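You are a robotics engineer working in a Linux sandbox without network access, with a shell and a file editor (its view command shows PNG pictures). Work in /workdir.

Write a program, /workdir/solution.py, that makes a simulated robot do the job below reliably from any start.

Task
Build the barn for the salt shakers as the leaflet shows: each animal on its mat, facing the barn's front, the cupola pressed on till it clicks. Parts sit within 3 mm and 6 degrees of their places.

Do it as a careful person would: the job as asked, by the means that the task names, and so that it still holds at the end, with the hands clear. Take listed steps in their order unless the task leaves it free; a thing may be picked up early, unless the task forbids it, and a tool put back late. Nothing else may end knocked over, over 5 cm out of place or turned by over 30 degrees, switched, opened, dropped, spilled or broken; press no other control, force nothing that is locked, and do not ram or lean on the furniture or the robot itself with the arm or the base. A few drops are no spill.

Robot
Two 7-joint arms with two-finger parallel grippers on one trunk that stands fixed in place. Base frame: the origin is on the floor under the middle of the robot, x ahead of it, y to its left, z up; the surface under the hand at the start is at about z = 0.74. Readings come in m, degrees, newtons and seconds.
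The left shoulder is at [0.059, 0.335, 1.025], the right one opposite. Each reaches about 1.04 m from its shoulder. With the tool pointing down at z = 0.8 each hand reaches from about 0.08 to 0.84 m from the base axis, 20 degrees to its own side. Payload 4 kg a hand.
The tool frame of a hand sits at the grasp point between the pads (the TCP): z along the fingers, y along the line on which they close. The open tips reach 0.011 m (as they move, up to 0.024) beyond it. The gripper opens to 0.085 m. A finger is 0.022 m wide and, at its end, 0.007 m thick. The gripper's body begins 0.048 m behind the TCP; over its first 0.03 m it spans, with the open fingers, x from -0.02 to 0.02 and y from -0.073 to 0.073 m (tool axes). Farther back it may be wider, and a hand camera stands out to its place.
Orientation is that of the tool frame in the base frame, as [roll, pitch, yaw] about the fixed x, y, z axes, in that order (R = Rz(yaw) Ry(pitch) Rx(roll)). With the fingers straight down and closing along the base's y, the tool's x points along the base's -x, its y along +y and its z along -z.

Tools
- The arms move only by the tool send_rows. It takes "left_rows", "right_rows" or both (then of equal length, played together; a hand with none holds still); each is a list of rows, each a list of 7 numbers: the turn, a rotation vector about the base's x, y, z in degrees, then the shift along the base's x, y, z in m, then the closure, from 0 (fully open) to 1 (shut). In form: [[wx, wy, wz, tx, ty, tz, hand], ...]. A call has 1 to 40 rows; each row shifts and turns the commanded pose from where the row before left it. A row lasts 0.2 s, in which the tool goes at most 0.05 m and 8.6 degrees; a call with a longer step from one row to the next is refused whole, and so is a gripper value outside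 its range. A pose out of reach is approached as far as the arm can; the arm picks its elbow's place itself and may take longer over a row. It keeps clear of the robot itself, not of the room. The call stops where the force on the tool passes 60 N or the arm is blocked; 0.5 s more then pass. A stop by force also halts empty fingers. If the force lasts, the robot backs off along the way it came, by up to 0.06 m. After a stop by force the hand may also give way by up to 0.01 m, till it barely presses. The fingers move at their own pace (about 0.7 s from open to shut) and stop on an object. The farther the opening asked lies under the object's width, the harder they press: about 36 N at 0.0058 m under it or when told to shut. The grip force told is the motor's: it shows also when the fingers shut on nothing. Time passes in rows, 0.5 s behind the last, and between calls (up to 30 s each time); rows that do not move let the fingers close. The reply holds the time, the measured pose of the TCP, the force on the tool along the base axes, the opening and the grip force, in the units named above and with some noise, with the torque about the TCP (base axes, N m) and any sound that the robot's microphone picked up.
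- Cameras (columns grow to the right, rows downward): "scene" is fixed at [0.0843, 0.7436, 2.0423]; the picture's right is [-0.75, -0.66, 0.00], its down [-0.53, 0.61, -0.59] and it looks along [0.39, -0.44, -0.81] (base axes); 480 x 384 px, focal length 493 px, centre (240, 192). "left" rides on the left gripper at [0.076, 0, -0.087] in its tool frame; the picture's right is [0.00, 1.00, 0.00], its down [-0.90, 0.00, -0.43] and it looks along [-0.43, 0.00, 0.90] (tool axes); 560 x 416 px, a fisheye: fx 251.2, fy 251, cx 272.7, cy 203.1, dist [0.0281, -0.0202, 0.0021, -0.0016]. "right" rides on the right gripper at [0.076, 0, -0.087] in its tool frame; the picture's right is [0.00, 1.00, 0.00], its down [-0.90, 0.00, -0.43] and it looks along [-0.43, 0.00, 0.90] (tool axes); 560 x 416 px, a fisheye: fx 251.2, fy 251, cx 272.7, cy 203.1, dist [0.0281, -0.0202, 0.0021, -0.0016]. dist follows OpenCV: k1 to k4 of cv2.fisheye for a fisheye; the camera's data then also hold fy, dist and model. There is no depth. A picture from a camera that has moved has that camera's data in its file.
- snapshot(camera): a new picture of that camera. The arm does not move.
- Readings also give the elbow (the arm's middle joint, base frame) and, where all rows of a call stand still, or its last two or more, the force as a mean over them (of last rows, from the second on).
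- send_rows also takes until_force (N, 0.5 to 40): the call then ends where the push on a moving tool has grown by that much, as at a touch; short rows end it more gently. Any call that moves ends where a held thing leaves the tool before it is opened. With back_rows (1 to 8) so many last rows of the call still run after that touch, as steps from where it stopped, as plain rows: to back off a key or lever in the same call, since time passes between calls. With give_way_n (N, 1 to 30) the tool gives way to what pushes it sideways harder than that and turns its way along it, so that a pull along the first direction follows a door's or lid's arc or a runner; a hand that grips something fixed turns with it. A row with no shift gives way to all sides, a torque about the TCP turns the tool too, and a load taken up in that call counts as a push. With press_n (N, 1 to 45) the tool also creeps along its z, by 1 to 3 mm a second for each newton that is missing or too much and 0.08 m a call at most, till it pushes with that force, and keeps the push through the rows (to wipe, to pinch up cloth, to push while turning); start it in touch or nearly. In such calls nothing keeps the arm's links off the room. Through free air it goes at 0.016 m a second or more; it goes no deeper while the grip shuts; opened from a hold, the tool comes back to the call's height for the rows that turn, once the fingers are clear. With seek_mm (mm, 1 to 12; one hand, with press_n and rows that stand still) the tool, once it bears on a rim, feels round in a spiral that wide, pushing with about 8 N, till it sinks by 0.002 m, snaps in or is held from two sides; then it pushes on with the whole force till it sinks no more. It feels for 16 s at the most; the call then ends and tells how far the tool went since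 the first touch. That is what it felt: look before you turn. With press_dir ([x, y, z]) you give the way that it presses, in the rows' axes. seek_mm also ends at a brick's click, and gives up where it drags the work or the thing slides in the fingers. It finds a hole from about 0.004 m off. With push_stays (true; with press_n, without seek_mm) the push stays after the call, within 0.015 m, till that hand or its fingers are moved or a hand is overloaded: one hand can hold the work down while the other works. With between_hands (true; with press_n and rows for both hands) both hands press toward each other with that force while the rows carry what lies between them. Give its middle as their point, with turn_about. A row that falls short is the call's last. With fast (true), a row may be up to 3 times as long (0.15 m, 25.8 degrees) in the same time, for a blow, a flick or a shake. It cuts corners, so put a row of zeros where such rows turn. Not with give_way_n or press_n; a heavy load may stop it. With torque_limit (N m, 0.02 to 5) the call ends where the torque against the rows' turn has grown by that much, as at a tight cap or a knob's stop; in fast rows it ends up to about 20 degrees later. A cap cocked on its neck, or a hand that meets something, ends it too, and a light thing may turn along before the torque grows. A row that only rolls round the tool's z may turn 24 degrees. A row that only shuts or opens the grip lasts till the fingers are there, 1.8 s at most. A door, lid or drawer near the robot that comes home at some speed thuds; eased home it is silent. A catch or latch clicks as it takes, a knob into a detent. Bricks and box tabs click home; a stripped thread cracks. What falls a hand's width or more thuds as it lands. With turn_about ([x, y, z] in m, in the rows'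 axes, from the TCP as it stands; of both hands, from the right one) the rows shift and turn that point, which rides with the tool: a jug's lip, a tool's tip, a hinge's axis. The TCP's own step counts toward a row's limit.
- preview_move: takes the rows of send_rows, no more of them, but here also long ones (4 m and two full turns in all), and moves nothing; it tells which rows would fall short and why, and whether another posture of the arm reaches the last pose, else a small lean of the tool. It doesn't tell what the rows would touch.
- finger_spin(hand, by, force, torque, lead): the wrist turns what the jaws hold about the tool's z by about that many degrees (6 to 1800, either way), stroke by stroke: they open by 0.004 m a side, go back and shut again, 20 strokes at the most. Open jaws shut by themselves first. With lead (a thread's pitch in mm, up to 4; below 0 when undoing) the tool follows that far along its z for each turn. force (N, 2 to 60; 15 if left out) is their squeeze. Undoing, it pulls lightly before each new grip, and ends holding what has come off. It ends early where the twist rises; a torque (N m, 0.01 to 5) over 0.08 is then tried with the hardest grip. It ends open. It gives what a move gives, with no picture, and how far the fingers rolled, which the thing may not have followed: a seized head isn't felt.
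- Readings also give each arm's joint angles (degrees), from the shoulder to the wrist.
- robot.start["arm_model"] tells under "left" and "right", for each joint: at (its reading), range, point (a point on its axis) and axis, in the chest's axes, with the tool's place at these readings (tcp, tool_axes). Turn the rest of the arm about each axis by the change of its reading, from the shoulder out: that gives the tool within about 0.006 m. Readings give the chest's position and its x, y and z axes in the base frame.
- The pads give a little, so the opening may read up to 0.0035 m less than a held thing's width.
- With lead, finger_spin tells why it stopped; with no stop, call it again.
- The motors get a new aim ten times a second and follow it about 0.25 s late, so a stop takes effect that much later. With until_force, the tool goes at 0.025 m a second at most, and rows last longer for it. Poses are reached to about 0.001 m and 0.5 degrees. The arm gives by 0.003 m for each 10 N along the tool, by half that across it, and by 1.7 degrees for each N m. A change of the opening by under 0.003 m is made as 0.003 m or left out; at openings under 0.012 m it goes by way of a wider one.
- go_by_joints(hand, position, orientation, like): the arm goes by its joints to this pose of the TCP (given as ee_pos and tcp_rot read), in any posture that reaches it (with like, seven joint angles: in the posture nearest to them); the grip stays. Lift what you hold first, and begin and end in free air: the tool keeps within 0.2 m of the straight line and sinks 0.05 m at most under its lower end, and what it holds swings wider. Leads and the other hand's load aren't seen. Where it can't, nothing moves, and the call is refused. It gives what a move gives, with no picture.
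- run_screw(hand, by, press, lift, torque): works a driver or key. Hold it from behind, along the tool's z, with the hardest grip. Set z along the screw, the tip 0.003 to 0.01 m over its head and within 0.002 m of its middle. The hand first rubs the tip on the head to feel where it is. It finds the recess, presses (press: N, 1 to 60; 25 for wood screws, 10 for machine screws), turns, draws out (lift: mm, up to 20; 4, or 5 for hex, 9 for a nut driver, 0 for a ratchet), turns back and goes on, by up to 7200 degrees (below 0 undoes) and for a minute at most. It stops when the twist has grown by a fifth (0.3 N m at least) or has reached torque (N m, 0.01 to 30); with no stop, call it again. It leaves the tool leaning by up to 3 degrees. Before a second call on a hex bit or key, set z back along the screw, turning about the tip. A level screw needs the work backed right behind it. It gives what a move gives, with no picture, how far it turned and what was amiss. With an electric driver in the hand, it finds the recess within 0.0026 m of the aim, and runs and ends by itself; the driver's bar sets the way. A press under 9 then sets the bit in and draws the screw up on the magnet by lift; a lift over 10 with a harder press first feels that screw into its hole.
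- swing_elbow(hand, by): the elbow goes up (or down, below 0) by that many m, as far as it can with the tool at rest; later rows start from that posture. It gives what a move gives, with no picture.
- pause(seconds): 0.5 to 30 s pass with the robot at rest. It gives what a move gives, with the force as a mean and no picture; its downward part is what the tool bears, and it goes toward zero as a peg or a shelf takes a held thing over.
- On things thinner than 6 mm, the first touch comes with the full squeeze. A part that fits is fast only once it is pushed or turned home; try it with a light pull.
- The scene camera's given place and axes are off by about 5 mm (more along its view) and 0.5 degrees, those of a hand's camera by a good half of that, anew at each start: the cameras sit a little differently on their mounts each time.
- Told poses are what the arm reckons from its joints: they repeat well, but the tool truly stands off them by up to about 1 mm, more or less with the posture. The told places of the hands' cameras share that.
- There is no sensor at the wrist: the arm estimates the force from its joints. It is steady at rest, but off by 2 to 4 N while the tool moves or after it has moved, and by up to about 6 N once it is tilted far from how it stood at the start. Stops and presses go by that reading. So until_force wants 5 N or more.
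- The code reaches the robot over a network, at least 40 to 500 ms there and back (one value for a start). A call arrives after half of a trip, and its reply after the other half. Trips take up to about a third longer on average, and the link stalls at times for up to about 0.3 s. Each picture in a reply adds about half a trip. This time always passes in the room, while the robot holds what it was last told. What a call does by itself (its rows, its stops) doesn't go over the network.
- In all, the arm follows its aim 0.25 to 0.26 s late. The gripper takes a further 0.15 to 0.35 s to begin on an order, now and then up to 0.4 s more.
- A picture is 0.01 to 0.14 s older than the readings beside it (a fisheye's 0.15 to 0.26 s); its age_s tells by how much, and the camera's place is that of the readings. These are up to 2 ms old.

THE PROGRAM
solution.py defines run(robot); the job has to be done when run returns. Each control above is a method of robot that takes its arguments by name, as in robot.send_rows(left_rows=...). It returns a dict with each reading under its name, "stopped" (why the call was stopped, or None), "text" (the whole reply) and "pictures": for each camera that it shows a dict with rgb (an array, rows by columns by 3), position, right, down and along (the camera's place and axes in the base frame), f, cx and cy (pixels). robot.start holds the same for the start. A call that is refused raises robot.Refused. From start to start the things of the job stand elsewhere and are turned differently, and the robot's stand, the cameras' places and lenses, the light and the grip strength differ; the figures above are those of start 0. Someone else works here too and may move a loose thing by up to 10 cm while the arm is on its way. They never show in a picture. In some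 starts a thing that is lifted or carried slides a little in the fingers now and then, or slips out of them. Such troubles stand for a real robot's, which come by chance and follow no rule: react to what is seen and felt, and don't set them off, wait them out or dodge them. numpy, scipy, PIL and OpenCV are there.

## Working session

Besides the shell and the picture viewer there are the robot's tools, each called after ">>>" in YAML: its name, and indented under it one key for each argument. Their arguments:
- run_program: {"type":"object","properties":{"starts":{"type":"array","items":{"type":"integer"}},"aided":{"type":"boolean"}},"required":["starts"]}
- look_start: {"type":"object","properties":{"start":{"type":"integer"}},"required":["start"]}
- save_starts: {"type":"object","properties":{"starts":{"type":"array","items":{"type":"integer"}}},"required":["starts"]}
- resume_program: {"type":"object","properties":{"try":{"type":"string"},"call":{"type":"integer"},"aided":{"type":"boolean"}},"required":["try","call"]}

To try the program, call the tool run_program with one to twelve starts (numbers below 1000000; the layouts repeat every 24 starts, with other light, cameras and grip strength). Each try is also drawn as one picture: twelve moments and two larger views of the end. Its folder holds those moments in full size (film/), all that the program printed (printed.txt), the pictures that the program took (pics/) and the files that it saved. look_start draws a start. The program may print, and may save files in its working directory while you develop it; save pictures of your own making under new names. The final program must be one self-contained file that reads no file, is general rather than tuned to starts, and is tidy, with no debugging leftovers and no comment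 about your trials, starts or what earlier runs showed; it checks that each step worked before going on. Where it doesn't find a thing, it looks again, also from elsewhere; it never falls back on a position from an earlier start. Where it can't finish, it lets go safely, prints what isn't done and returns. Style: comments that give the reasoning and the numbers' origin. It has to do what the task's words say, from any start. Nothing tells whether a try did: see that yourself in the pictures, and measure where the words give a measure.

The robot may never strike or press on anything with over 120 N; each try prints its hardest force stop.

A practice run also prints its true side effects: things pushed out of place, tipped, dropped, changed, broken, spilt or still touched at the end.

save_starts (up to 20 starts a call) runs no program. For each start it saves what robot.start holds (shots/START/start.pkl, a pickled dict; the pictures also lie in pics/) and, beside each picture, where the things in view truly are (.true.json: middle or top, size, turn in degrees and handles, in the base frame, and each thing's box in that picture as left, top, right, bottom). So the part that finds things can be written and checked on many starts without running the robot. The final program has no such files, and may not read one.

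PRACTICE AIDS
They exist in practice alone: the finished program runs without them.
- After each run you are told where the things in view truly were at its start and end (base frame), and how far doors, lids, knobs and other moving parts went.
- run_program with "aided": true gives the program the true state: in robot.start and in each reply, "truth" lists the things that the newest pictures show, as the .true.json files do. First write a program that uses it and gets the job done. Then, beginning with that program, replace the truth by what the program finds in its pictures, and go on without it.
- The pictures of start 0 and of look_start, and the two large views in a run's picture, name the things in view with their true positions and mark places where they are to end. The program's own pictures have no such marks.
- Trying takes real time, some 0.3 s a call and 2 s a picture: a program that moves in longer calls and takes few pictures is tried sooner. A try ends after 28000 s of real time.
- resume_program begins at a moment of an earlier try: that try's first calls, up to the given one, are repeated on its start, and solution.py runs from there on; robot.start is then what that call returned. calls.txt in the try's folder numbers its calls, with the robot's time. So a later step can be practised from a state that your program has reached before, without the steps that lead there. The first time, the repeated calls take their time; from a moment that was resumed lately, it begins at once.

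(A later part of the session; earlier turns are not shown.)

```bash
cd /workdir; cat src/i_task.py
```

```text
# ----------------------------------------------------------------------------
# The job.
# ----------------------------------------------------------------------------

Step = collections.namedtuple("Step", "support places")


def step(support, x, y, z, yaws=(0,)):
    return Step(support, [pose(x, y, z, yaw) for yaw in yaws])


LOFT_Z = WALL_HIGH + LOFT_THICK
EITHER_WAY, CROSSWISE, ANY_WAY = (0, 180), (90, -90), range(0, 360, 20)
# The leaflet's steps in their order: what a part stands on, its place in the base's
# frame (x to the right seen from the front, y to the back) and the yaws that fit.
STEPS = {"back wall": step("base", 0, BACK_Y, 0),
         "right end wall": step("base", SIDE, MAT_Y, 0, CROSSWISE),
         "left end wall": step("base", -SIDE, MAT_Y, 0, CROSSWISE),
         "cow": step("base", -STALL, MAT_Y, 0),
         "pig": step("base", 0, MAT_Y, 0),
         "rabbit": step("base", STALL, MAT_Y, 0),
         "right divider": step("base", STALL / 2, MAT_Y, 0, CROSSWISE),
         "left divider": step("base", -STALL / 2, MAT_Y, 0, CROSSWISE),
         "right gate": step("base", STALL, GATE_Y, 0),
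         "middle gate": step("base", 0, GATE_Y, 0),
         "left gate": step("base", -STALL, GATE_Y, 0),
         "loft": step("base", 0, MAT_Y, LOFT_Z, EITHER_WAY),
         "gable": step("loft", 0, MAT_Y + LOFT_SLOT_Y, LOFT_Z),
         "hen": step("loft", -LOFT_MAT, MAT_Y, LOFT_Z),
         "owl": step("loft", LOFT_MAT, MAT_Y, LOFT_Z),
         "rail": step("loft", 0, MAT_Y - LOFT_SLOT_Y, LOFT_Z),
         "roof": step("loft", 0, MAT_Y, LOFT_Z, EITHER_WAY),
         "cupola": step("roof", 0, MAT_Y, LOFT_Z + PLINTH, ANY_WAY),
         "vane": step("cupola", 0, MAT_Y, LOFT_Z + PLINTH + CUPOLA_HIGH)}

# The animals that each of these parts shuts in.
SHUT_IN = {"loft": ("cow", "pig", "rabbit"), "roof": ("hen", "owl")}

TOLERANCE = (3, 6)          # from the task
BARN = Shape(box(296, 132, (-20, 130), RED))        # the room that the barn will take near the table
EASY = 2.8                  # the cost of a carry up to which no better way is looked for


def after(name):
    return list(STEPS)[list(STEPS).index(name) + 1:]


def in_the_way(name, T, site):
    return not Room([(BARN, site)]).clears([(SHAPES[name], T)], ELBOW_ROOM)


def handy(hands, scene, name, T, site):
    """Whether a thing at T is out of the way, and can be fetched with ease when the barn has grown up to its turn."""
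    if in_the_way(name, T, site):
        return False
    before = [part for part in STEPS if part not in (name, *after(name))]
    built = [(BASE, site), *((SHAPES[part], site @ STEPS[part].places[0]) for part in before)]
    room, goals = Room([TABLE, *built, *scene.things([name, "base", *before])]), [site @ place for place in STEPS[name].places]
    if name == "vane":      # it only has to be picked up, by a hand whose fellow can take it from there
        hands = [giver for giver, taker in (hands, hands[::-1]) if Carry([taker], name, goals[0], goals, room).direct()]
        goals = [T]
    plan = Carry(hands, name, T, goals, room).direct()
    return plan is not None and plan.cost < EASY


def parkings(hands, scene, name, site):
    """For one free spot after another, the poses in which a small thing would be handy there."""
    x0, y0, _ = scene.poses[name][:3, 3]
    spots = sorted(scene.spots(22, [name], [(BARN, site)]), key=lambda spot: spot[0] + math.hypot(spot[1] - x0, spot[2] - y0) / 400)
    for _, x, y in spots[:30]:
        places = [pose(x, y, yaw=heading(site) + turn) @ rest for turn in (0, 90, 180, 270) for rest in RESTS[name]]
        yield from filter(None, [[T for T in places if handy(hands, scene, name, T, site)]])


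def sites(scene):
    """Places to build at, best first: facing the robot, where both hands reach all of the barn, with little to clear away."""
    here, fixed = scene.poses["base"], Room(scene.things(("base", *SMALL)))
    small = [Room([(SHAPES[name], scene.poses[name])]) for name in SMALL if name in scene.poses]
    rated = []
    for site in [here, *(pose(x, y, here[2, 3], yaw) for x in range(450, 691, 20) for y in range(-175, 176, 15)
                         for yaw in range(-120, -59, 10))]:
        x, y, turn = site[0, 3], site[1, 3], wrap(heading(site) + 90)
        cost = ((x - 560) / 55) ** 2 + (y / 70) ** 2 + (turn / 25) ** 2 + (site is not here)
        gap = fixed.gap([(BARN, site)], 40) if cost < (7 if site is here else 14) else 0
        if gap > 12:
            crowd = sum(not thing.clears([(BARN, site)], ELBOW_ROOM) for thing in small)
            rated.append((cost + ((40 - gap) / 15) ** 2 + 0.6 * crowd, len(rated), site))
    kept = []
    for _, _, site in sorted(rated):
        if not any(within(site, other, 40, 25) for other in kept):
            kept.append(site)
    return kept


def plan_site(hands, scene):
    """Where to build, and which small things are to wait where."""
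    for site in sites(scene)[:8]:
        future, moves = scene.copy(), []
        for name in SMALL:
            if name not in future.poses or future.fallen(name) or handy(hands, future, name, future.poses[name], site):
                continue
            for places in parkings(hands, future, name, site):
                plan = Carry(hands, name, future.poses[name], places, future.room([name])).direct()
                if plan and plan.cost < EASY:
                    future.add(name, places[plan.goal])
                    moves.append((name, places[plan.goal]))
                    break
            if in_the_way(name, future.poses[name], site):
                break
        else:
            return site, moves
    raise Setback("there is no room to build the barn within reach")


class Builder(Handler):
    """Each step is passed over once it is done, so that after a setback the job is simply begun again."""

    def __init__(self, robot):
        super().__init__(robot)
        self.job, self.done = None, set()
        self.stowings, self.shovings = collections.Counter(), collections.Counter()

    def survey(self):
        for hand in self.hands:
            hand.rise()
        for hand in self.hands:
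            hand.unfold()
        pictures = self.overview()
        for name in RESTS:
            centre, reach = TABLE_MIDDLE, 800
            if name == "leaflet" and "rack" in self.scene.poses:
                # It is only in the way where it stands close behind the rack; farther off, the table's edges mimic it.
                centre, reach = apply(self.scene.poses["rack"], (0, 330, 0))[:2], 300
            if name not in self.scene.poses:
                seen, T = self.scene.search(name, pictures, centre, reach)
                if seen >= THERE:
                    self.scene.enter(name, T)
        # A small thing may be hidden behind another for now, but these are too large for that.
        for name in ("rack", "base", "loft", "roof"):
            if name not in self.scene.poses:
                raise Setback(f"the {name} is nowhere to be seen")

    def draw_in(self):
        """Draw the base nearer, lengthwise. The 18.8 between an end slot and its end are too little
        to lift it by, but they lie 55 farther out than any other hold."""
        scene = self.scene
        T, room, beside = scene.poses["base"], scene.room(["base"]), Room(scene.things(["base"]))
        options = [(grasp.cost + effort(hand.arm, T @ grasp.tool) - far / 100, hand, grasp, end * far * T[:3, 0])
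                   for end in (1, -1) for grasp in self.rated("base", pinches(pose(end * 138.6), 18.8, 6.3, range(-36, 37, 12)))
                   for hand in self.hands for far in (30, 60, 90)]
        for _, hand, grasp, shift in sorted((option for option in options if option[0] < math.inf), key=lambda option: option[0]):
            way = [shifted(T, shift * share) for share in (0, 0.5, 1)]
            if all(beside.clears([(BASE, U)], 5) and tightness(access("base", U, grasp, room)) < math.inf for U in way):
                self.grip("base", lambda: scene.poses["base"], hand, grasp, self.approach("base", hand, grasp))
                scene.remove("base")
                hand.feel(between(hand.aim, shifted(hand.aim, shift), 4, 2), force=20)
                self.release(hand, None)
                return self.inspect("base", self.both_views(hand, [(BASE, scene.poses["base"])]))

    def lay_base(self):
        """Clear a site and bring the base there, with a halt on the way if one hand cannot do it in one go."""
        scene = self.scene
        if not any(Carry(self.hands, "base", scene.poses["base"], [], scene.room(["base"])).takings()):
            self.draw_in()
        site, moves = plan_site(self.hands, scene)
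        if site is scene.poses["base"]:
            site = None
        for name, place in moves:
            self.carry(name, lambda: [place])
        if site is None:
            return
        room = scene.room(["base"])
        if Carry(self.hands, "base", scene.poses["base"], [site], room).direct() is None:
            halts = [pose(x, y, site[2, 3], yaw) for x in (560, 600, 640, 700) for y in (-40, 0, 40) for yaw in range(0, 360, 20)]
            halts = [T for T in halts if room.clears([(BASE, raised(T, 20))], 15)]
            self.carry("base", lambda: halts)
        self.carry("base", lambda: [site])

    def nearest_place(self, name):
        """The place of a part that is nearest to where it is, and how far off it is, as a share of the tolerance."""
        base, T, middle = self.scene.poses["base"], self.scene.poses[name], pose(*SHAPES[name].middle)
        places = [base @ place for place in STEPS[name].places]
        if name == "cupola":
            places = [places[0] @ pose(yaw=heading(inv(places[0]) @ T))]
        return min(((place, max(np.divide(apart(place @ middle, T @ middle), TOLERANCE))) for place in places), key=lambda p: p[1])

    def in_place(self, name):
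        """Tabs leave no play, but an animal or the vane is set again unless it is right by more than the
        measuring errs (1 mm, 2 degrees), or by a little less with each try. After four, a near miss is left and told at the end."""
        tries = self.deliveries[name, STEPS[name].support]
        limit = 2.5 if tries >= 4 else 0.56 + 0.11 * tries if name in (*ANIMALS, "vane") else 1
        return name in self.scene.poses and self.nearest_place(name)[1] <= limit

    def stow(self, name):
        """Bring a part to where it can wait and be fetched well: to its slots in the rack, or onto free table. Tell whether that could be done."""
        scene = self.scene
        if name in RACK_PLACES:
            support, options = "rack", [lambda: [scene.rack_place(name)]]
        else:
            support, options = None, (places.copy for places in itertools.islice(parkings(self.hands, scene, name, scene.poses["base"]), 0, 12, 4))
        for goals in options if self.stowings[name] < 3 else ():
            plan = self.plan(name, goals())
            if plan:
                self.stowings[name] += 1
                self.carry(name, goals, support, plan)
                return True
        return False

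    def height(self, name):
        return apply(self.scene.poses[name], SHAPES[name].middle)[2]

    def strays(self, names):
        """Of these parts, the topmost first, those that are knocked out of their slots or have got in the barn's way."""
        poses = self.scene.poses
        return sorted((name for name in names if name in poses and not self.scene.supports[name] and (
            name in RACK_PLACES or name in SMALL and in_the_way(name, poses[name], poses["base"]))), key=self.height, reverse=True)

    def hindrances(self, name):
        """What to stow if a part has no way to its place: strays, the part itself,
        small things close beside it, and then later plates that already stand there."""
        scene, site = self.scene, self.scene.poses["base"]
        yield from self.strays(after(name))
        if scene.fallen(name) and name in (*SMALL, *RACK_PLACES) or name in SMALL and not handy(self.hands, scene, name, scene.poses[name], site):
            yield name
        itself = Room([(SHAPES[name], scene.poses[name])])
        yield from (other for other in after(name) if other in SMALL and other in scene.poses and not scene.supports[other]
                    and not itself.clears([(SHAPES[other], scene.poses[other])], ELBOW_ROOM))
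        yield from (part for part in reversed(after(name)) if part in RACK_PLACES and scene.supports[part] == STEPS[part].support
                    and any(within(scene.poses[part], T, 70, 181) for T in (scene.poses[name], site @ STEPS[name].places[0])))

    def make_way(self, name):
        """Do one thing that may give a part a way to its place; tell whether there was any."""
        if any(map(self.stow, self.hindrances(name))):
            return True
        self.shovings[name] += 1
        return not self.scene.supports[name] and self.shovings[name] <= 5 and self.shove(name)

    def audit(self, names):
        """See that some animals have not been brushed since they were set; look closer at any that seems to have moved."""
        poses = self.scene.poses
        pictures = self.look_round([(SHAPES[name], poses[name]) for name in names], 2)
        for name in names:
            earlier = inv(poses["base"]) @ poses[name]
            self.inspect(name, pictures)
            if within(poses["base"] @ earlier, poses[name], 1.5, 3):
                poses[name] = poses["base"] @ earlier
            else:
                self.inspect(name, self.look_round([(SHAPES[name], poses[name])], 2))
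            if not self.in_place(name):
                raise Setback(f"the {name} has been pushed out of its place")

    def fit_in(self, name):
        scene, (support, places) = self.scene, STEPS[name]

        def goals():
            return [scene.poses["base"] @ place for place in places]
        if name not in scene.poses:
            self.find(name)
        if not self.in_place(name):
            for stray in self.strays(after(name)):
                if not scene.fallen(name) or self.height(stray) > self.height(name):
                    self.stow(stray)
            if name in SHUT_IN:
                self.audit(SHUT_IN[name])
            while not (plan := self.plan(name, goals())) and self.make_way(name):
                pass
            # At the last, a way will do on which the fingers may just graze a neighbour.
            self.carry(name, goals, support, plan or self.plan(name, goals(), least=0))
        if not self.in_place(name):
            raise Setback(f"the {name} is not quite in its place")
        place, error = self.nearest_place(name)
        scene.supports[name] = support
        if error <= 1 and name not in (*ANIMALS, "vane"):
            scene.poses[name] = place       # its slots hold it more exactly than it can be measured

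    def click_on(self):
        """Press the cupola over its peg's catch. That takes some 20 N, at which it
        would slide in a grip, so the shut fingertips push on its top."""
        def tool(yaw, lean):
            # Leaning, the tips push with the outer edge of one finger, which is 6.6 thick.
            top = pose(*apply(self.scene.poses["cupola"], (0, 0, CUPOLA_HIGH)), yaw, roll=lean)
            return top @ pose(y=6.6 * np.sign(lean), z=tip_reach(0)) @ DOWN

        def cost(hand, stance):
            return effort(hand.arm, tool(*stance)) + abs(stance[1]) / 25 + apart(hand.aim, tool(*stance))[1] / 500
        stances = itertools.product(range(0, 360, 30), range(-24, 25, 6))
        hand, stance = min(itertools.product(self.hands, stances), key=lambda option: cost(*option))
        self.rest(self.other(hand))
        self.travel(hand, raised(tool(*stance), 25), 0)
        self.confirm("cupola", [self.picture(hand)])
        clicks = self.link.clicks
        hand.move(raised(tool(*stance), 10), 5)
        hand.feel(between(hand.aim, raised(tool(*stance), -3), 2, 2))
        for force in (30, 38, 45):
            hand.press(force)
            if self.link.clicks > clicks:
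                break
        else:
            print("The cupola was pressed on with 45 N, but no click was heard.")
        # The push leaves the commanded pose up to 30 under the tool.
        hand.send(between(hand.aim, raised(hand.aim, 50), 5, 2))
        hand.aim = hand.pose

    def once(self, job, work):
        self.job = job
        if job not in self.done:
            work()
            self.done.add(job)

    def assemble(self):
        self.once("search for the parts", self.survey)
        self.once("base", self.lay_base)
        for name in STEPS:
            self.job = name
            self.fit_in(name)
            if name == "cupola":
                self.once("cupola's click", self.click_on)

    def build(self):
        setback, setbacks = None, collections.Counter()
        while setbacks[self.job] < 14:
            try:
                if setback:
                    self.recover(setback)
                self.assemble()
                break
            except Setback as new:
                print(f"Setback with the {self.job}: {new}.")
                setback = new
                setbacks[self.job] += 1
            except Lost as loss:
                print(f"Giving up: {loss}.")
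                break
        for hand in self.hands:
            with contextlib.suppress(Setback):
                if hand.load:
                    self.set_down(hand)
        for hand in self.hands:
            with contextlib.suppress(Setback):
                self.withdraw(hand)
        left = [name for name in STEPS if "base" not in self.scene.poses or name not in self.scene.poses
                or self.nearest_place(name)[1] > 1] + ["cupola's click"] * ("cupola's click" not in self.done)
        print("Not done: the " + ", the ".join(left) + "." if left else "The barn is built.")


def run(robot):
    Builder(robot).build()
```

```bash
cd /workdir; cat src/g_scene.py
```

```text
# ----------------------------------------------------------------------------
# The scene: where each thing is thought to be, and how that is kept up to date.
# ----------------------------------------------------------------------------

# How each loose thing can rest on the table, first as it is laid out. Large and plain things come first, for the search.
RESTS = {"rack": [pose(z=TABLE_Z + 16)], "base": [pose(z=TABLE_Z + 20)], "loft": [pose(z=TABLE_Z + LOFT_THICK)],
         "roof": [pose(z=TABLE_Z + TAB)], "leaflet": [pose(z=TABLE_Z + 6, roll=-30)],
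         **dict.fromkeys(("owl", "hen", "pig", "cupola", "rabbit", "cow"), [pose(z=TABLE_Z)]),
         "vane": [pose(z=TABLE_Z + 6.2, roll=roll) for roll in (VANE_ROLL, -VANE_ROLL)]}
# From close by, a thing in its place has a presence of 0.5 to 0.9, and an empty place one under 0.35.
THERE = 0.43
# The boards repeat themselves, though: laid one stall off, the bare base still has 0.63.
BARE_BOARD_THERE, LADEN_BOARD_THERE = 0.68, 0.55
CAMERA_ERROR = (0.6, 0.6, 0.6, 0.15, 0.15, 0.15)       # the arm's 1 mm at most, and what calibrating leaves
FALLEN = (30, 30, 15, 25, 25, 30)
TABLE_MIDDLE = np.array([600, 0])
ELBOW_ROOM = 18     # left between the barn and what waits beside it; the knuckles overhang the base by 14
# Where the hands look from to see it all, as (x, y to the hand's own side, z, yaw, lean): they cover the table twice.
SURVEY = {"left": [(500, 360, 1040, 15, 0), (660, 330, 1120, 90, 0), (520, 120, 1040, 0, 0)],
          "right": [(500, 360, 1040, -15, 0), (680, 330, 1050, -15, 15), (660, 30, 1050, 0, 20), (500, 30, 1040, 0, 0)]}


Floor = collections.namedtuple("Floor", "height colour centre reach")     # over the table, and where to search on it


def kit(name):
    """A thing as it is at the start, as (shape, pose) parts: the rack is full."""
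    inmates = RACK_PLACES if name == "rack" else {}
    return [(SHAPES[name], np.eye(4)), *((SHAPES[part], pose(*at)) for part, at in inmates.items())]


def placed(parts, T):
    return [(shape, T @ place) for shape, place in parts]


def settlings(shape):
    """The eight ways up to which a rounded thing rolls most often: from any way up, it goes to where its middle lies lower."""
    skin, ups = shape.skin(2.5), ball((0, 0, 0), 1, RED).skin(0.09)
    heights = -(ups @ (skin - skin.mean(0)).T).min(1)
    ends = np.where(ups @ ups.T > math.cos(math.radians(15)), heights, np.inf).argmin(1)
    for _ in range(6):
        ends = ends[ends]
    return [ups[end] for end, _ in collections.Counter(ends).most_common(8)]


def tumbles(name, askew):
    """Ways for a thing to lie on the table: as it would by itself, or with an edge or a corner of its frame's cube up."""
    shape = SHAPES[name]
    ups = [np.array(up) for up in itertools.product((-1, 0, 1), repeat=3) if any(up) and (np.count_nonzero(up) > 1) == askew]
    turns = [inv(aimed(np.zeros(3), up)) for up in (settlings(shape) if name in ANIMALS and not askew else ups)]
    return [raised(T, TABLE_Z - bounds([(shape, T)])[0][2]) for T in turns]


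def tippings(name):
    """Ways for a thing to be about as it was. In its slots a plate can lean by 30 degrees, or tip onto a corner."""
    if name not in RACK_PLACES:
        return [np.eye(4)]
    corners = [pose(x) @ pose(pitch=np.sign(x) * tip) @ pose(-x) for x in (-20, 20) for tip in (18, 36) if SHAPES[name].high[0] < 40]
    return [pose(roll=lean) for lean in range(-30, 31, 10)] + [pose(roll=lean) @ T for T in corners for lean in (-12, 12)]


def likeliest(findings):
    return max(findings, key=lambda found: found[0], default=(0, None))


class Scene:
    def __init__(self):
        self.poses, self.supports = {}, {}      # a thing without a support rests on the table, or where it fell
        self.extent = None                      # two corners of a rectangle that is known to be table
        self.faint = {}                         # the presence that has to do for a thing which shows badly
        self.doubted = {}                       # the presence that a thing had when it was last missed

    def copy(self):
        twin = copy.copy(self)
        twin.poses, twin.supports = dict(self.poses), dict(self.supports)
        return twin

    def add(self, name, T, support=None):
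        self.poses[name], self.supports[name] = T, support

    def enter(self, name, T):
        """Add a thing as it is at the start. The table stands square to the
        robot, so the rectangle round all that stands on it is part of it."""
        self.add(name, T)
        for part, at in RACK_PLACES.items() if name == "rack" else ():
            self.add(part, T @ pose(*at), name)
        if name != "leaflet":
            corners = np.array([*bounds([(SHAPES[name], T)]), *(self.extent or ())])
            self.extent = corners.min(0), corners.max(0)

    def remove(self, name):
        del self.poses[name], self.supports[name]

    def stack(self, name):
        """A thing and all that stands on it."""
        return [name] + [top for other, support in self.supports.items() if support == name for top in self.stack(other)]

    def foot(self, name):
        return self.foot(self.supports[name]) if self.supports[name] else name

    def things(self, but=()):
        return [(SHAPES[name], T) for name, T in self.poses.items() if name not in but]

    def parts(self, name):
        return [(SHAPES[top], inv(self.poses[name]) @ self.poses[top]) for top in self.stack(name)]

    def move(self, name, T):
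        by = T @ inv(self.poses[name])
        for top in self.stack(name):
            self.poses[top] = by @ self.poses[top]

    def room(self, but=()):
        return Room([TABLE, *self.things(but)])

    def rack_place(self, name):
        return self.poses["rack"] @ pose(*RACK_PLACES[name])

    def mark(self, name):
        """A function that tells where a thing stands now, also after its support has been moved."""
        T, support = self.poses[name], self.supports[name]
        if not support:
            return lambda: T
        relative = inv(self.poses[support]) @ T
        return lambda: self.poses[support] @ relative

    def fallen(self, name):
        """Whether a thing has no support and does not rest on the table as it should."""
        return not (self.supports[name] or any(np.allclose(self.poses[name][2], rest[2], atol=0.01) for rest in RESTS.get(name, ())))

    def floors(self, centre, reach, but=()):
        """What a thing may lie on near a place, the highest first: the boards, and the table."""
        floors = [Floor(0, TABLE_GREY, centre, reach)]
        for name in {"loft", "base", "rack"} & set(self.poses) - set(but):
            shape, T = SHAPES[name], self.poses[name]
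            if shape.outside(apply(inv(T), [(*centre, T[2, 3])]))[0] < reach:
                area = (T[:2, 3], shape.radius) if shape.radius < reach else (centre, reach)
                floors.append(Floor(T[2, 3] - TABLE_Z, shape.solids[0].colour, *area))
        return sorted(floors, key=lambda floor: -floor.height)

    def sockets(self, name):
        """A part's places in the rack and in the barn, which it may have dropped into."""
        return ([self.rack_place(name)] if name in RACK_PLACES else []) + (
            [self.poses["base"] @ STEPS[name].places[0]] if name in STEPS and "base" in self.poses else [])

    def asked(self, name):
        """The presence that a thing needs to count as being there."""
        board = LADEN_BOARD_THERE if len(self.stack(name)) > 1 else BARE_BOARD_THERE
        return min(board if name in ("base", "loft") and not self.supports[name] else THERE, self.faint.get(name, 1))

    def spots(self, step, but=(), more=()):
        """Free places on the table, as (cost, x, y): the cost is for being near to things or to the table's edge."""
        room, probe = Room([*self.things(but), *more]), Shape(lathe([(25, 0), (25, 200)], RED, sides=8))
        low, high = (corner[:2] for corner in self.extent)
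        for x, y in itertools.product(np.arange(low[0] + 15, min(high[0] - 15, 740), step), np.arange(low[1] + 15, high[1] - 15, step)):
            gap = room.gap([(probe, pose(x, y, TABLE_Z))], min(60, *((x, y) - low + 20), *(high + 20 - (x, y))))
            if gap > ELBOW_ROOM:
                yield ((60 - gap) / 20) ** 2, x, y

    def refit(self, name, pictures, loads=(), levels=(5, 3, 1.7, 1)):
        """Correct where a thing stands on the table; tell whether the pictures let it be about where it was."""
        old, parts, others = self.poses[name], self.parts(name), [*self.things(self.stack(name)), *loads]
        T = fit(parts, old, pictures, others, levels=levels).pose
        if not within(old, T, 8, 15):       # too far to be trusted: it may have caught on something else
            T = old
        seen = presence(placed(parts, T), pictures, others)
        if seen >= max(THERE, self.asked(name)):
            self.move(name, T)
            return True
        self.doubted[name] = presence(placed(parts, T), pictures, others, doubt=1)
        return self.doubted[name] >= self.asked(name)

    def shows(self, name, pictures, but=()):
        """Whether the pictures let a thing be where it is thought to be, give or take the play in a slot."""
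        thing, others = [(SHAPES[name], np.eye(4))], self.things([name, *but])
        T = fit(thing, self.poses[name], pictures, others, (1, 1, 1, 1, 1, 1), levels=(3, 1.7)).pose
        self.doubted[name] = presence(placed(thing, T), pictures, others, doubt=1)
        return self.doubted[name] >= min(THERE, self.asked(name))

    def align(self, support, pictures, loads=()):
        """Take out what each camera's told pose is off by, so that whatever
        is then measured in the pictures is measured from this support."""
        others = [*self.things(self.stack(support)), *loads]
        for picture in pictures:
            camera = picture.camera
            parts = placed(self.parts(support), inv(camera) @ self.poses[support])
            picture.move(camera @ inv(fit(parts, camera, [picture], others, CAMERA_ERROR, levels=(1.7, 1)).pose))

    def search(self, name, pictures, centre, reach, but=()):
        """(presence, pose) of the likeliest place where a thing rests on the table as it should, within reach of a centre."""
        parts, rests = (self.parts(name), RESTS[name]) if name in self.poses else (kit(name), RESTS[name][:1])
        known = self.things([*self.stack(name), *but])
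        room, large = Room(known), SHAPES[name].radius > 180
        # A board with things on it has most likely just been nudged, and it has not been turned round.
        guesses = [self.poses[name]] if name in self.poses and len(parts) > 1 else []
        for rest in rests:
            seen = (T for T, _ in candidates(parts, [rest], pictures, known, centre, reach)
                    if room.clears(placed(parts, T), -8) and (len(parts) == 1 or within(T, self.poses.get(name, T), math.inf, 90)))
            guesses += itertools.islice(seen, 4)
        fitted = (fit(parts, guess, pictures, known, levels=(6, 3, 1.7) if large else (3, 1.7)).pose for guess in guesses)
        return likeliest((presence(placed(parts, T), pictures, known), T) for T in fitted if room.clears(placed(parts, T), -3))

    def sighted(self, name, pictures, centre, reach, askew, but):
        """Rough poses of a thing that may lie any way up, on the table or on other things."""
        shape, rests = SHAPES[name], tumbles(name, askew)
        parts, known = [(shape, np.eye(4))], self.things([name, *but])
        room, floors = Room([TABLE, *known]), self.floors(centre, reach, [name, *but])
        for floor in floors:
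            seen = candidates(parts, [raised(T, floor.height) for T in rests], pictures, known, floor.centre, floor.reach, floor.colour)
            for T, eye in seen[:8 + 8 // len(floors)]:
                # Where that level is taken up by other things, it is nearer to the camera that saw it.
                way = unit(eye - apply(T, shape.middle))
                yield from itertools.islice((U for U in (shifted(T, way * by) for by in range(0, 200, 6))
                                             if room.clears(placed(parts, U), -5)), 1)

    def search_fallen(self, name, pictures, guesses, but):
        """(presence, pose) of the likeliest way for a thing to lie, from some rough poses."""
        shape = SHAPES[name]
        parts, known = [(shape, np.eye(4))], self.things([name, *but])
        # It has to rest on something. Its tabs may be in a slot, and an animal's ears sink into what it lies on.
        room, sunk = Room([TABLE, *known]), 8 if name in ANIMALS else TAB + 1

        def fitted(guess, levels):
            return fit(parts, guess, pictures, known, FALLEN, pose(*apply(guess, shape.middle)), levels)

        def refined(guess):
            T = fitted(guess, (3, 1.7, 1.7, 1)).pose
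            return presence(placed(parts, T), pictures, known) * (-sunk < room.gap(placed(parts, T), 8) < 6), T
        rough = sorted((fitted(T, (6, 4, 3)) for T in guesses), key=lambda found: -found.score)
        best = likeliest(refined(found.pose) for found in rough[:6])
        if best[0] > 0.3 and shape in (END_WALL, DIVIDER, GATE, RAIL):
            # Only the tabs tell their tops from their feet. Right over its slots, a plate does not stand on its head.
            face = best[1] @ pose(z=WALL_HIGH / 2 if shape is END_WALL else shape.high[2] / 2)
            best = max(best, refined(face @ pose(pitch=180) @ inv(face) @ best[1]),
                       key=lambda found: found[0] + 0.1 * any(apart(found[1], T)[0] < 6 for T in self.sockets(name)))
        return best

    def locate(self, name, pictures, centre, reach, but=(), least=THERE, quick=False):
        """Search for a thing, in the less likely ways of lying only as long as it is not plainly seen. Tell whether it was found."""
        best = self.search(name, pictures, centre, reach, but) if name in RESTS else (0, None)
        haunts = [T @ tip for T in self.sockets(name) + ([self.poses[name]] if name in self.poses else [])
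                  if norm(T[:2, 3] - centre) < reach + SHAPES[name].radius for tip in tippings(name)]
        stages = [haunts, *(self.sighted(name, pictures, centre, reach, askew, but) for askew in (False, True))]
        for guesses in () if name in ("rack", "base") else stages[:1] if quick else stages:
            if best[0] < (0.75 if name in RACK_PLACES else 0.65):
                seen, T = self.search_fallen(name, pictures, guesses, but)
                # With more freedom a fit is always a little better, and among so many ways to lie a false one can reach 0.5.
                best = (seen, T) if seen > max(best[0] + 0.05, 0.53 * (guesses is not haunts)) else best
        if best[0] >= least:
            self.note(name, best[1])
        return best[0] >= least

    def note(self, name, T):
        """Put a thing where a search has found it."""
        if name not in self.poses:
            return self.enter(name, T)
        old, support, doubted = self.poses[name], None, self.doubted.pop(name, 1)
        if name in RACK_PLACES:         # a plate looks the same from both faces
            T = min((T, T @ pose(yaw=180)), key=lambda twin: apart(old, twin)[1])
        if within(old, T, 3, 181 if name == "cupola" else 6):
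            # It was there all along, in a glare perhaps. Less will have to do in close pictures of it.
            self.faint[name] = min(self.faint.get(name, 1), 0.75 * doubted)
            support = self.supports[name]
        if name in RACK_PLACES and within(T, self.rack_place(name), 3, 3):
            T, support = self.rack_place(name), "rack"
        self.supports[name] = support
        self.move(name, T)

    def take_stock(self, name, pictures, reach):
        """Search for a thing round where it was, and for those on or near it that may have been knocked. Tell whether it was found."""
        def middle(thing):
            return apply(self.poses[thing], SHAPES[thing].middle)[:2]

        def near(thing):
            return thing not in (name, "leaflet", "rack", "base") and (
                thing in self.stack(name) or norm(middle(thing) - middle(name)) < 100 + SHAPES[thing].radius)
        before = list(filter(near, self.poses))
        upset = [other for other in before if other not in self.stack(name) and not self.shows(other, pictures, [name])]
        # Those that have hardly moved are quickly found, and then their edges mislead the search no more.
        upset = [other for other in upset if not self.locate(other, pictures, middle(other), 30, [name, *upset], 0.6, quick=True)]
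        if not self.locate(name, pictures, middle(name), reach, upset):
            return False
        upset = [other for other in self.poses if (other in before or near(other)) and not self.shows(other, pictures)]
        for index, other in enumerate(upset):
            # It may just be in shadow, so another place has to be much the likelier.
            self.locate(other, pictures, middle(other), 100, upset[index + 1:], max(THERE, self.doubted[other] + 0.25))
        return True


def viewpoints(hand, targets, others, unlike, allowed):
    """Up to three tool poses, best first, from which a hand's camera sees much of some things,
    and from another side than the cameras at the places `unlike`."""
    low, high = bounds(targets)
    centre, size = (low + high) / 2, norm(high - low) / 2
    now = hand.aim @ hand.mount

    def worth(eye, hiders):
        pitch = size / norm(centre - eye) / 14
        owner = draw(View(aimed(eye, centre), pitch, -16 * pitch, -16 * pitch, 33, 33), targets + hiders)[2]
        baseline = min((min(angle(eye - centre, side * (old - centre)) for side in (1, -1)) for old in unlike), default=90)
        return math.sqrt(np.sum((owner >= 0) & (owner < len(targets)))) * pitch * min(baseline / 50, 1)

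    def tool_for(eye):
        # The things are to appear over the fingers: in the picture's middle, or to one side of it.
        tools = [aimed(eye, centre) @ pose(yaw=roll) @ pose(roll=-8) @ pose(pitch=aside) @ inv(hand.mount)
                 for roll in range(0, 360, 30) for aside in (0, -28, 28)]
        eased = [(hand.arm.ease(T), T) for T in tools]
        usable = sorted(((apart(hand.aim, T)[1] / 120 - ease, index) for index, (ease, T) in enumerate(eased) if ease > 0.2 and T[2, 2] < -0.3))
        return next((tools[index] for _, index in usable[:6] if allowed(tools[index])), None)

    found = []
    ahead = apply(inv(now), centre)
    if ahead[2] > 0 and abs(ahead[0]) < 0.7 * ahead[2] and -0.5 < ahead[1] / ahead[2] < 0.1 and allowed(hand.aim):
        found.append((1.5 * worth(now[:3, 3], others + hand.body(hand.aim)[:1]), hand.aim))       # staying saves a move
    eyes = [centre + pose(yaw=bearing, pitch=-rise)[:3, 0] * (size + distance)
            for bearing in range(0, 360, 24) for rise in (20, 40, 60, 85) for distance in (140, 210, 290)]
    tools = ((worth(eye, []), eye) for eye in eyes if norm(eye - hand.arm.shoulder) < REACH + 230)
    for bound, eye in sorted(tools, key=lambda option: -option[0]):
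        if len(found) >= 3 and bound <= found[0][0]:
            break
        tool = tool_for(eye)
        if tool is not None:
            found = sorted([*found, (worth(eye, others), tool)], key=lambda option: -option[0])
    return [tool for value, tool in found[:3] if value > 0]
```

```bash
cd /workdir; sed -n 1,290p src/h_handling.py
```

```text
# ----------------------------------------------------------------------------
# Looking: the hands as movers of their cameras.
# ----------------------------------------------------------------------------

ARM_GAP = 45                    # between the two arms


class Looker:
    def __init__(self, robot):
        self.link = Link(robot)
        self.hands = [Hand(self.link, side) for side in ("left", "right")]
        self.scene = Scene()
        self.hunts = collections.Counter()      # how often the whole table has been searched for a thing

    def other(self, hand):
        return self.hands[hand is self.hands[0]]

    def loads(self):
        return [(SHAPES[hand.load], hand.pose @ hand.held) for hand in self.hands if hand.load]

    def travel(self, hand, goal, opening=None):
        """Take a hand to a pose by the lowest clear way. A load comes down by feel, and stays short if it meets something."""
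        if hand.flipped and goal is not hand.arm.home:
            self.rest(hand)
        other = self.other(hand)
        body = hand.body if opening is None else functools.partial(hand.body, width=opening)
        room = Room([TABLE, *self.scene.things(), *other.body(other.aim)])
        routes = (hand.arm.route(hand.aim, goal, body, room, gap, hand.read("joint angles")[6])
                  for gap in (LOADED_GAP, CRUISE_GAP, NARROW_GAP)[not hand.load:])
        # Any slide drops the base, and falling from high up it would fling whatever is under it off the table.
        up, across, down = hand.load == "base" and hand.detour(goal, room) or next(filter(None, routes), (None,) * 3)
        if up is None:
            raise Setback(f"there is no clear way for the {hand.side} hand")
        if opening is not None:
            hand.opening = opening
        # Two still rows at each corner, which the arm would otherwise cut.
        path = up + up[-1:] * 2 + across
        if hand.load and down:
            hand.follow(path or [hand.aim])
            if hand.feel(between(hand.aim, goal, 5, 2)):
                hand.move(raised(hand.aim, 10), 5)
        else:
            hand.follow([*path, *path[-1:] * 2 * bool(down), *down[:-1], goal])

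    def rest(self, hand):
        """An idle hand waits at its home, so that the arms never cross."""
        if hand.load:
            return
        home, other = hand.arm.home, self.other(hand)
        if apart(hand.aim, home)[0] > 5:
            self.travel(hand, home, OPEN)
        # Choosing the elbow's place from move to move, the robot can wind the arm up until its first joint is at its stop.
        first, second = hand.read("joint angles")[:2]
        wound = hand.flipped or second < 0 or abs(first - hand.arm.joints(home)[0]) > 50
        if wound and Room(other.body(other.aim)).clears(hand.body(home), 150):
            with contextlib.suppress(Setback):
                hand.unfold()

    def picture(self, hand, shot=None):
        picture, other = hand.picture(shot), self.other(hand)
        picture.riders += bare_hand(other.pose, other.width)
        return picture

    def look(self, hand, targets, unlike=(), keep_off=()):
        """A picture of some things from a good place, or None where the hand has none. The
        hand stays on its own side of the other one, which may move through `keep_off`."""
        other, arm, body = self.other(hand), hand.arm, functools.partial(hand.body, width=OPEN)
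        limbs = [*other.body(other.aim), *keep_off]
        hiders = [thing for thing in self.scene.things() + bare_hand(other.aim, other.width)
                  if not any(thing[1] is T for _, T in targets)]
        room, apart_from = Room([TABLE, *self.scene.things(), *targets, *limbs]), Room(limbs)

        def allowed(tool):
            aside = arm.sign * (arm.wrist(tool) + arm.shoulder - other.arm.wrist(other.aim) - other.arm.shoulder)[1]
            return aside > 130 and room.clears(body(tool), 28) and apart_from.clears(body(tool), ARM_GAP)
        for tool in viewpoints(hand, targets, hiders, unlike, allowed):
            if tool is hand.aim and hand.opening == OPEN:
                return self.picture(hand)
            if arm.route(tool, arm.home, body, room, CRUISE_GAP):
                with contextlib.suppress(Setback):
                    self.travel(hand, tool, OPEN)
                    return self.picture(hand)
        return None

    def both_views(self, hand, targets, keep_off=()):
        """Pictures of some things from this hand where it is, and from the other one."""
        second = self.look(self.other(hand), targets, [(hand.pose @ hand.mount)[:3, 3]], keep_off)
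        return [self.picture(hand)] + ([second] if second else [])

    def look_round(self, targets, count, pictures=()):
        """These pictures and more of some things, from new sides, by whichever hands are free: first the nearer one."""
        pictures, side = list(pictures), np.mean(bounds(targets), axis=0)[1]
        count += len(pictures)
        near, far = sorted(self.hands, key=lambda hand: -hand.arm.sign * side)
        for hand in (near, near, far, near, far):
            if not hand.load and len(pictures) < count:
                self.rest(self.other(hand))
                pictures += filter(None, [self.look(hand, targets, [picture.camera[:3, 3] for picture in pictures])])
        return pictures

    def overview(self):
        """Pictures of the whole table. The first ones also tell how the cameras sit."""
        pictures = []
        for hand in self.hands:
            self.rest(self.other(hand))
            shots = []
            for x, y, z, yaw, lean in SURVEY[hand.side]:
                tool = pose(x, y * hand.arm.sign, z, pitch=-lean) @ pose(yaw=yaw) @ DOWN
                if self.scene.room().clears(hand.body(tool, OPEN), CRUISE_GAP):
                    self.travel(hand, tool, OPEN)
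                    shots.append(hand.snapshot())
            if hand.mount is MOUNT:
                hand.calibrate(shots)
            pictures += [hand.picture(shot) for shot in shots]
        return pictures

    def find(self, name):
        """Look for a thing round where it was, then from yet other sides, and failing that, all over the table."""
        scene, pictures = self.scene, []
        if name in scene.poses:
            x, y, _ = apply(scene.poses[name], SHAPES[name].middle)
            # It may have been moved by 100 or toppled by its own length, or else it has rolled.
            for count, reach, floor in ((3, 140, scene.floors((x, y), 10, [name])[0].height), (2, 230, 0)):
                spot, taken = Shape(box(1.35 * reach, 1.35 * reach, (0, 50), RED)), len(pictures)
                pictures = self.look_round([(spot, pose(x, y, TABLE_Z + floor))], count, pictures)
                pictures += [self.picture(hand) for hand in self.hands if hand.load and not taken]
                for picture in pictures[taken:]:
                    picture.riders += self.loads()
                if scene.take_stock(name, pictures, reach):
                    return
        if not self.loads():
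            self.hunts[name] += 1
            if self.hunts[name] > 2:
                raise Lost(f"the {name} is not to be found")
            if scene.locate(name, self.overview(), TABLE_MIDDLE, 800):
                return
        raise Missing(name, "is nowhere to be seen")

    def confirm(self, name, pictures, loads=()):
        """Make sure from close pictures that a thing is where it is thought to be, and correct that place."""
        foot = self.scene.foot(name)
        if not self.scene.refit(foot, pictures, loads):
            raise Missing(foot, "is not where it was")
        if name != foot and not self.scene.shows(name, pictures):
            raise Missing(name, "is not where it was")

    def measure(self, name, guesses, pictures, support, freedom, pivot=None, possible=lambda T: True):
        """The presence and pose of a thing that is not in the scene, as measured from a support."""
        thing, scene = [(SHAPES[name], np.eye(4))], self.scene
        # The thing comes first: it hides part of its support, and its edges must not be taken for the support's.
        rough = [fit(thing, guess, pictures, scene.things(), freedom, pivot, levels=(5, 3, 1.7)) for guess in guesses]
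        # Fits of a half-hidden thing differ by some 0.03 for no reason; the first guess, the expected one, wins such ties.
        guess = max(rough, key=lambda found: (possible(found.pose), found.score + 0.04 * (found is rough[0]))).pose
        if support:
            self.confirm(scene.foot(support), pictures, placed(thing, guess))
            scene.align(support, pictures, placed(thing, guess))
        T = fit(thing, guess, pictures, scene.things(), freedom, pivot, levels=(1.7, 1)).pose
        return presence(placed(thing, T), pictures, scene.things()), T


# ----------------------------------------------------------------------------
# Handling: pick and place, with the other hand's camera as a second eye.
# ----------------------------------------------------------------------------

IN_HAND = (4, 2, 4, 4, 7, 4)    # how far a thing may sit from where it was aimed at, in the tool's axes
IN_FLAT_GRIP = (4, 1, 4, 0, 7, 0)       # flat faces can only slide along the pads
IN_PINCH = (1.5, 1, 1.5, 3, 8, 3)
AT_REST = (3, 3, 2, 3, 3, 6)    # and from where it was let go
SEATED = 2.5                    # a part that stops higher than this over its place stands on something
RETRIES = 3                     # of a delivery, before the load is put back
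SKIM = 2                        # fingertips that push a thing go this high over what it lies on

# A carry under way: `goal` tells the thing's place, which moves with what is seen of its support.
# `origin` is the same pair for where it came from, if it stood there as it should.
Errand = collections.namedtuple("Errand", "name plan goal support origin")


def pushes(scene, name):
    """Pushes that would leave a thing better placed, best first, as (a point in it for the fingertips, shift)."""
    shape, T = SHAPES[name], scene.poses[name]
    for socket in scene.sockets(name) if name in RACK_PLACES else ():
        if within(T, socket, 6, 40) and not within(T, socket, 6, 8):
            # A plate that leans in its slots is pushed near its top, to a little beyond upright.
            top, upright = (apply(U, (0, 0, shape.high[2] - 12)) for U in (T, socket))
            yield top, (upright - top) * (1.1, 1.1, 0)
            return
    low, high = bounds([(shape, T)])
    floor, middle = max(low[2], TABLE_Z), (low + high) / 2
    beside = Room([thing for thing in scene.things([name]) if bounds([thing])[1][2] > floor + 3])
    touching = min(1, beside.gap([(shape, T)], 2) - 1)      # it may lie on one of them

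    def drawback(shift):
        """For being near other things, outside the hands' easy reach, or near the table's edge."""
        at = (middle + shift)[:2]
        easy, safe = np.clip(at, (400, -400), (620, 400)), np.clip(at, scene.extent[0][:2] + 15, scene.extent[1][:2] - 15)
        return (60 - beside.gap([(shape, shifted(T, shift))], 60)) / 20 + norm(at - easy) / 50 + norm(at - safe) / 10 + norm(shift) / 200
    shifts = [far * pose(yaw=bearing)[:3, 0] for bearing in range(0, 360, 15) for far in (40, 80, 120)]
    rated, now = [(drawback(shift), shift) for shift in shifts], drawback(np.zeros(3))
    for cost, shift in sorted(rated, key=lambda option: option[0]):
        if cost < now - 0.3 and beside.clears([(shape, shifted(T, shift * share)) for share in (0.25, 0.5, 0.75)], touching):
            yield np.r_[middle[:2], floor + SKIM], shift


def sweeps(hands, scene, name):
    """Ways for the shut fingertips to make such a push, best first, as (hand, tool's first pose, shift)."""
    itself = Room([(SHAPES[name], scene.poses[name])])
    for point, shift in pushes(scene, name):
        beside = Room([thing for thing in scene.things([name]) if bounds([thing])[1][2] > point[2] + 1])
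        behind = pose(*point, math.degrees(math.atan2(-shift[1], -shift[0])))
        stances = [(hand, behind @ pose(0, aside, yaw=turn, pitch=pitch, roll=roll) @ pose(z=tip_reach(0) + 0.15 * abs(pitch + roll)) @ DOWN, aside)
                   for hand in hands for aside in (0, -8, 8, -16, 16) for turn in (0, 90, 180, 270)
                   for pitch, roll in ((0, 0), (-30, 0), (30, 0), (0, -30), (0, 30))]
        stances = [(effort(hand.arm, tool) + abs(aside) / 20, hand, tool) for hand, tool, aside in stances]
        for _, hand, tool in sorted((option for option in stances if option[0] < math.inf), key=lambda option: option[0])[:40]:
            # The fingers come down just behind the thing, in a line that meets it.
            lined = (shifted(tool, -back * unit(shift)) for back in itertools.count(0, 2))
            start = next(U for U in lined if itself.clears([(gripper(0), raised(U, up)) for up in (0, 10, 25, 50)], 2.5))
            way = [raised(start, up) for up in (10, 25, 50)] + [shifted(start, shift * share) for share in np.linspace(0, 1, 6)]
            if (not within(start, tool, 1, 1) and all(hand.arm.ease(U) > 0 and beside.clears(hand.body(U, 0), 2) for U in way)
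                    and beside.clears(hand.body(raised(way[-1], 70), OPEN), 10)):
                yield hand, start, shift


class Handler(Looker):
    def __init__(self, robot):
        super().__init__(robot)
        self.errand, self.hitches = None, 0             # the carry under way, and the setbacks that it has had
        self.deliveries = collections.Counter()
        self.tried = collections.defaultdict(list)      # grasps with which a thing did not get to its place

    def rated(self, name, grasps):
        """These grasps, each made dearer for every time that it or one like it has failed."""
        return [grasp._replace(cost=grasp.cost + 0.5 * sum(within(grasp.tool, tool, 8, 25) for tool in self.tried[name]))
                for grasp in grasps]

    def plan(self, name, goals, least=LEAST_GAP):
        """How to carry a thing to one of some goals: with one hand if possible."""
        scene, shape = self.scene, SHAPES[name]
        grasps = self.rated(name, GRASPS[shape] + (spare_grasps(shape) if scene.fallen(name) else []))
        carry = Carry(self.hands, name, scene.poses[name], goals, scene.room([name]), grasps, least=least)
        return carry.direct() or carry.relayed(list(scene.spots(60, [name])))

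    def approach(self, name, hand, grasp):
        """Bring the open hand before a thing and look at it; tell how to go in."""
        scene = self.scene
        self.tried[name].append(grasp.tool)
        way = access(name, scene.poses[name], grasp, scene.room([name]))
        self.rest(self.other(hand))
        self.travel(hand, scene.poses[name] @ grasp.ready() @ pose(z=-way.retreat), way.opening)
        pictures = [self.picture(hand)]
        self.confirm(name, pictures)
        # The open hand spans 73 to either side, so small things close by have to be known well, too.
        for other, T in scene.poses.items():
            if other != name and other in SMALL and not scene.supports[other] and within(T, scene.poses[name], 100, 181):
                scene.refit(other, pictures, levels=(3, 1.7))
        way = access(name, scene.poses[name], grasp, scene.room([name]))
        if way is None:
            raise Setback(f"there is less room for the fingers at the {name} than there seemed to be")
        return way

    def grip(self, name, where, hand, grasp, way):
        """Go in and close on a thing; back out again if that does not look or feel as it should."""
        outside, thing = hand.aim, where()
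        ready = thing @ grasp.ready()
        hand.opening = way.opening
        hand.move(ready @ pose(z=-way.retreat), 8)
        try:
            if hand.feel(between(hand.aim, ready, 5, 2)):
                raise Missing(name, "has something in the fingers' way")
            # Someone may have moved it since the last look. The fingers tell that of a thing
            # that stands alone, but in a rack they might close on its neighbour.
            if name in self.scene.poses and (grasp.felt or self.scene.supports[name]):
                self.confirm(self.scene.foot(name), [self.picture(hand)])
            if grasp.felt:
                thing = where()
                hand.move(thing @ grasp.ready(), 2)
                hand.feel(between(hand.aim, thing @ grasp.ready(-5), 2, 2))
                up = thing[:3, :3] @ grasp.up
                if (hand.pose - thing @ grasp.tool)[:3, 3] @ up > 3.5:
                    raise Setback(f"the fingers did not get down beside the {name}")
                # The fingers grow longer as they close.
                hand.send([shifted(hand.aim, up * (0.4 + tip_rise(grasp.width) - tip_rise(way.opening)))])
            hand.open_to(0)
            if grasp.settled:
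                thing, grasp = thing @ grasp.tool @ inv(grasp.settled.tool), grasp.settled
            # The pads give, so that a held thing reads up to 3.5 too narrow.
            if not max(grasp.width - 6, 1.2) < hand.width < grasp.width + 5:
                raise Missing(name, f"let the fingers close to {hand.width:.0f} mm, not to {grasp.width:.0f}")
```

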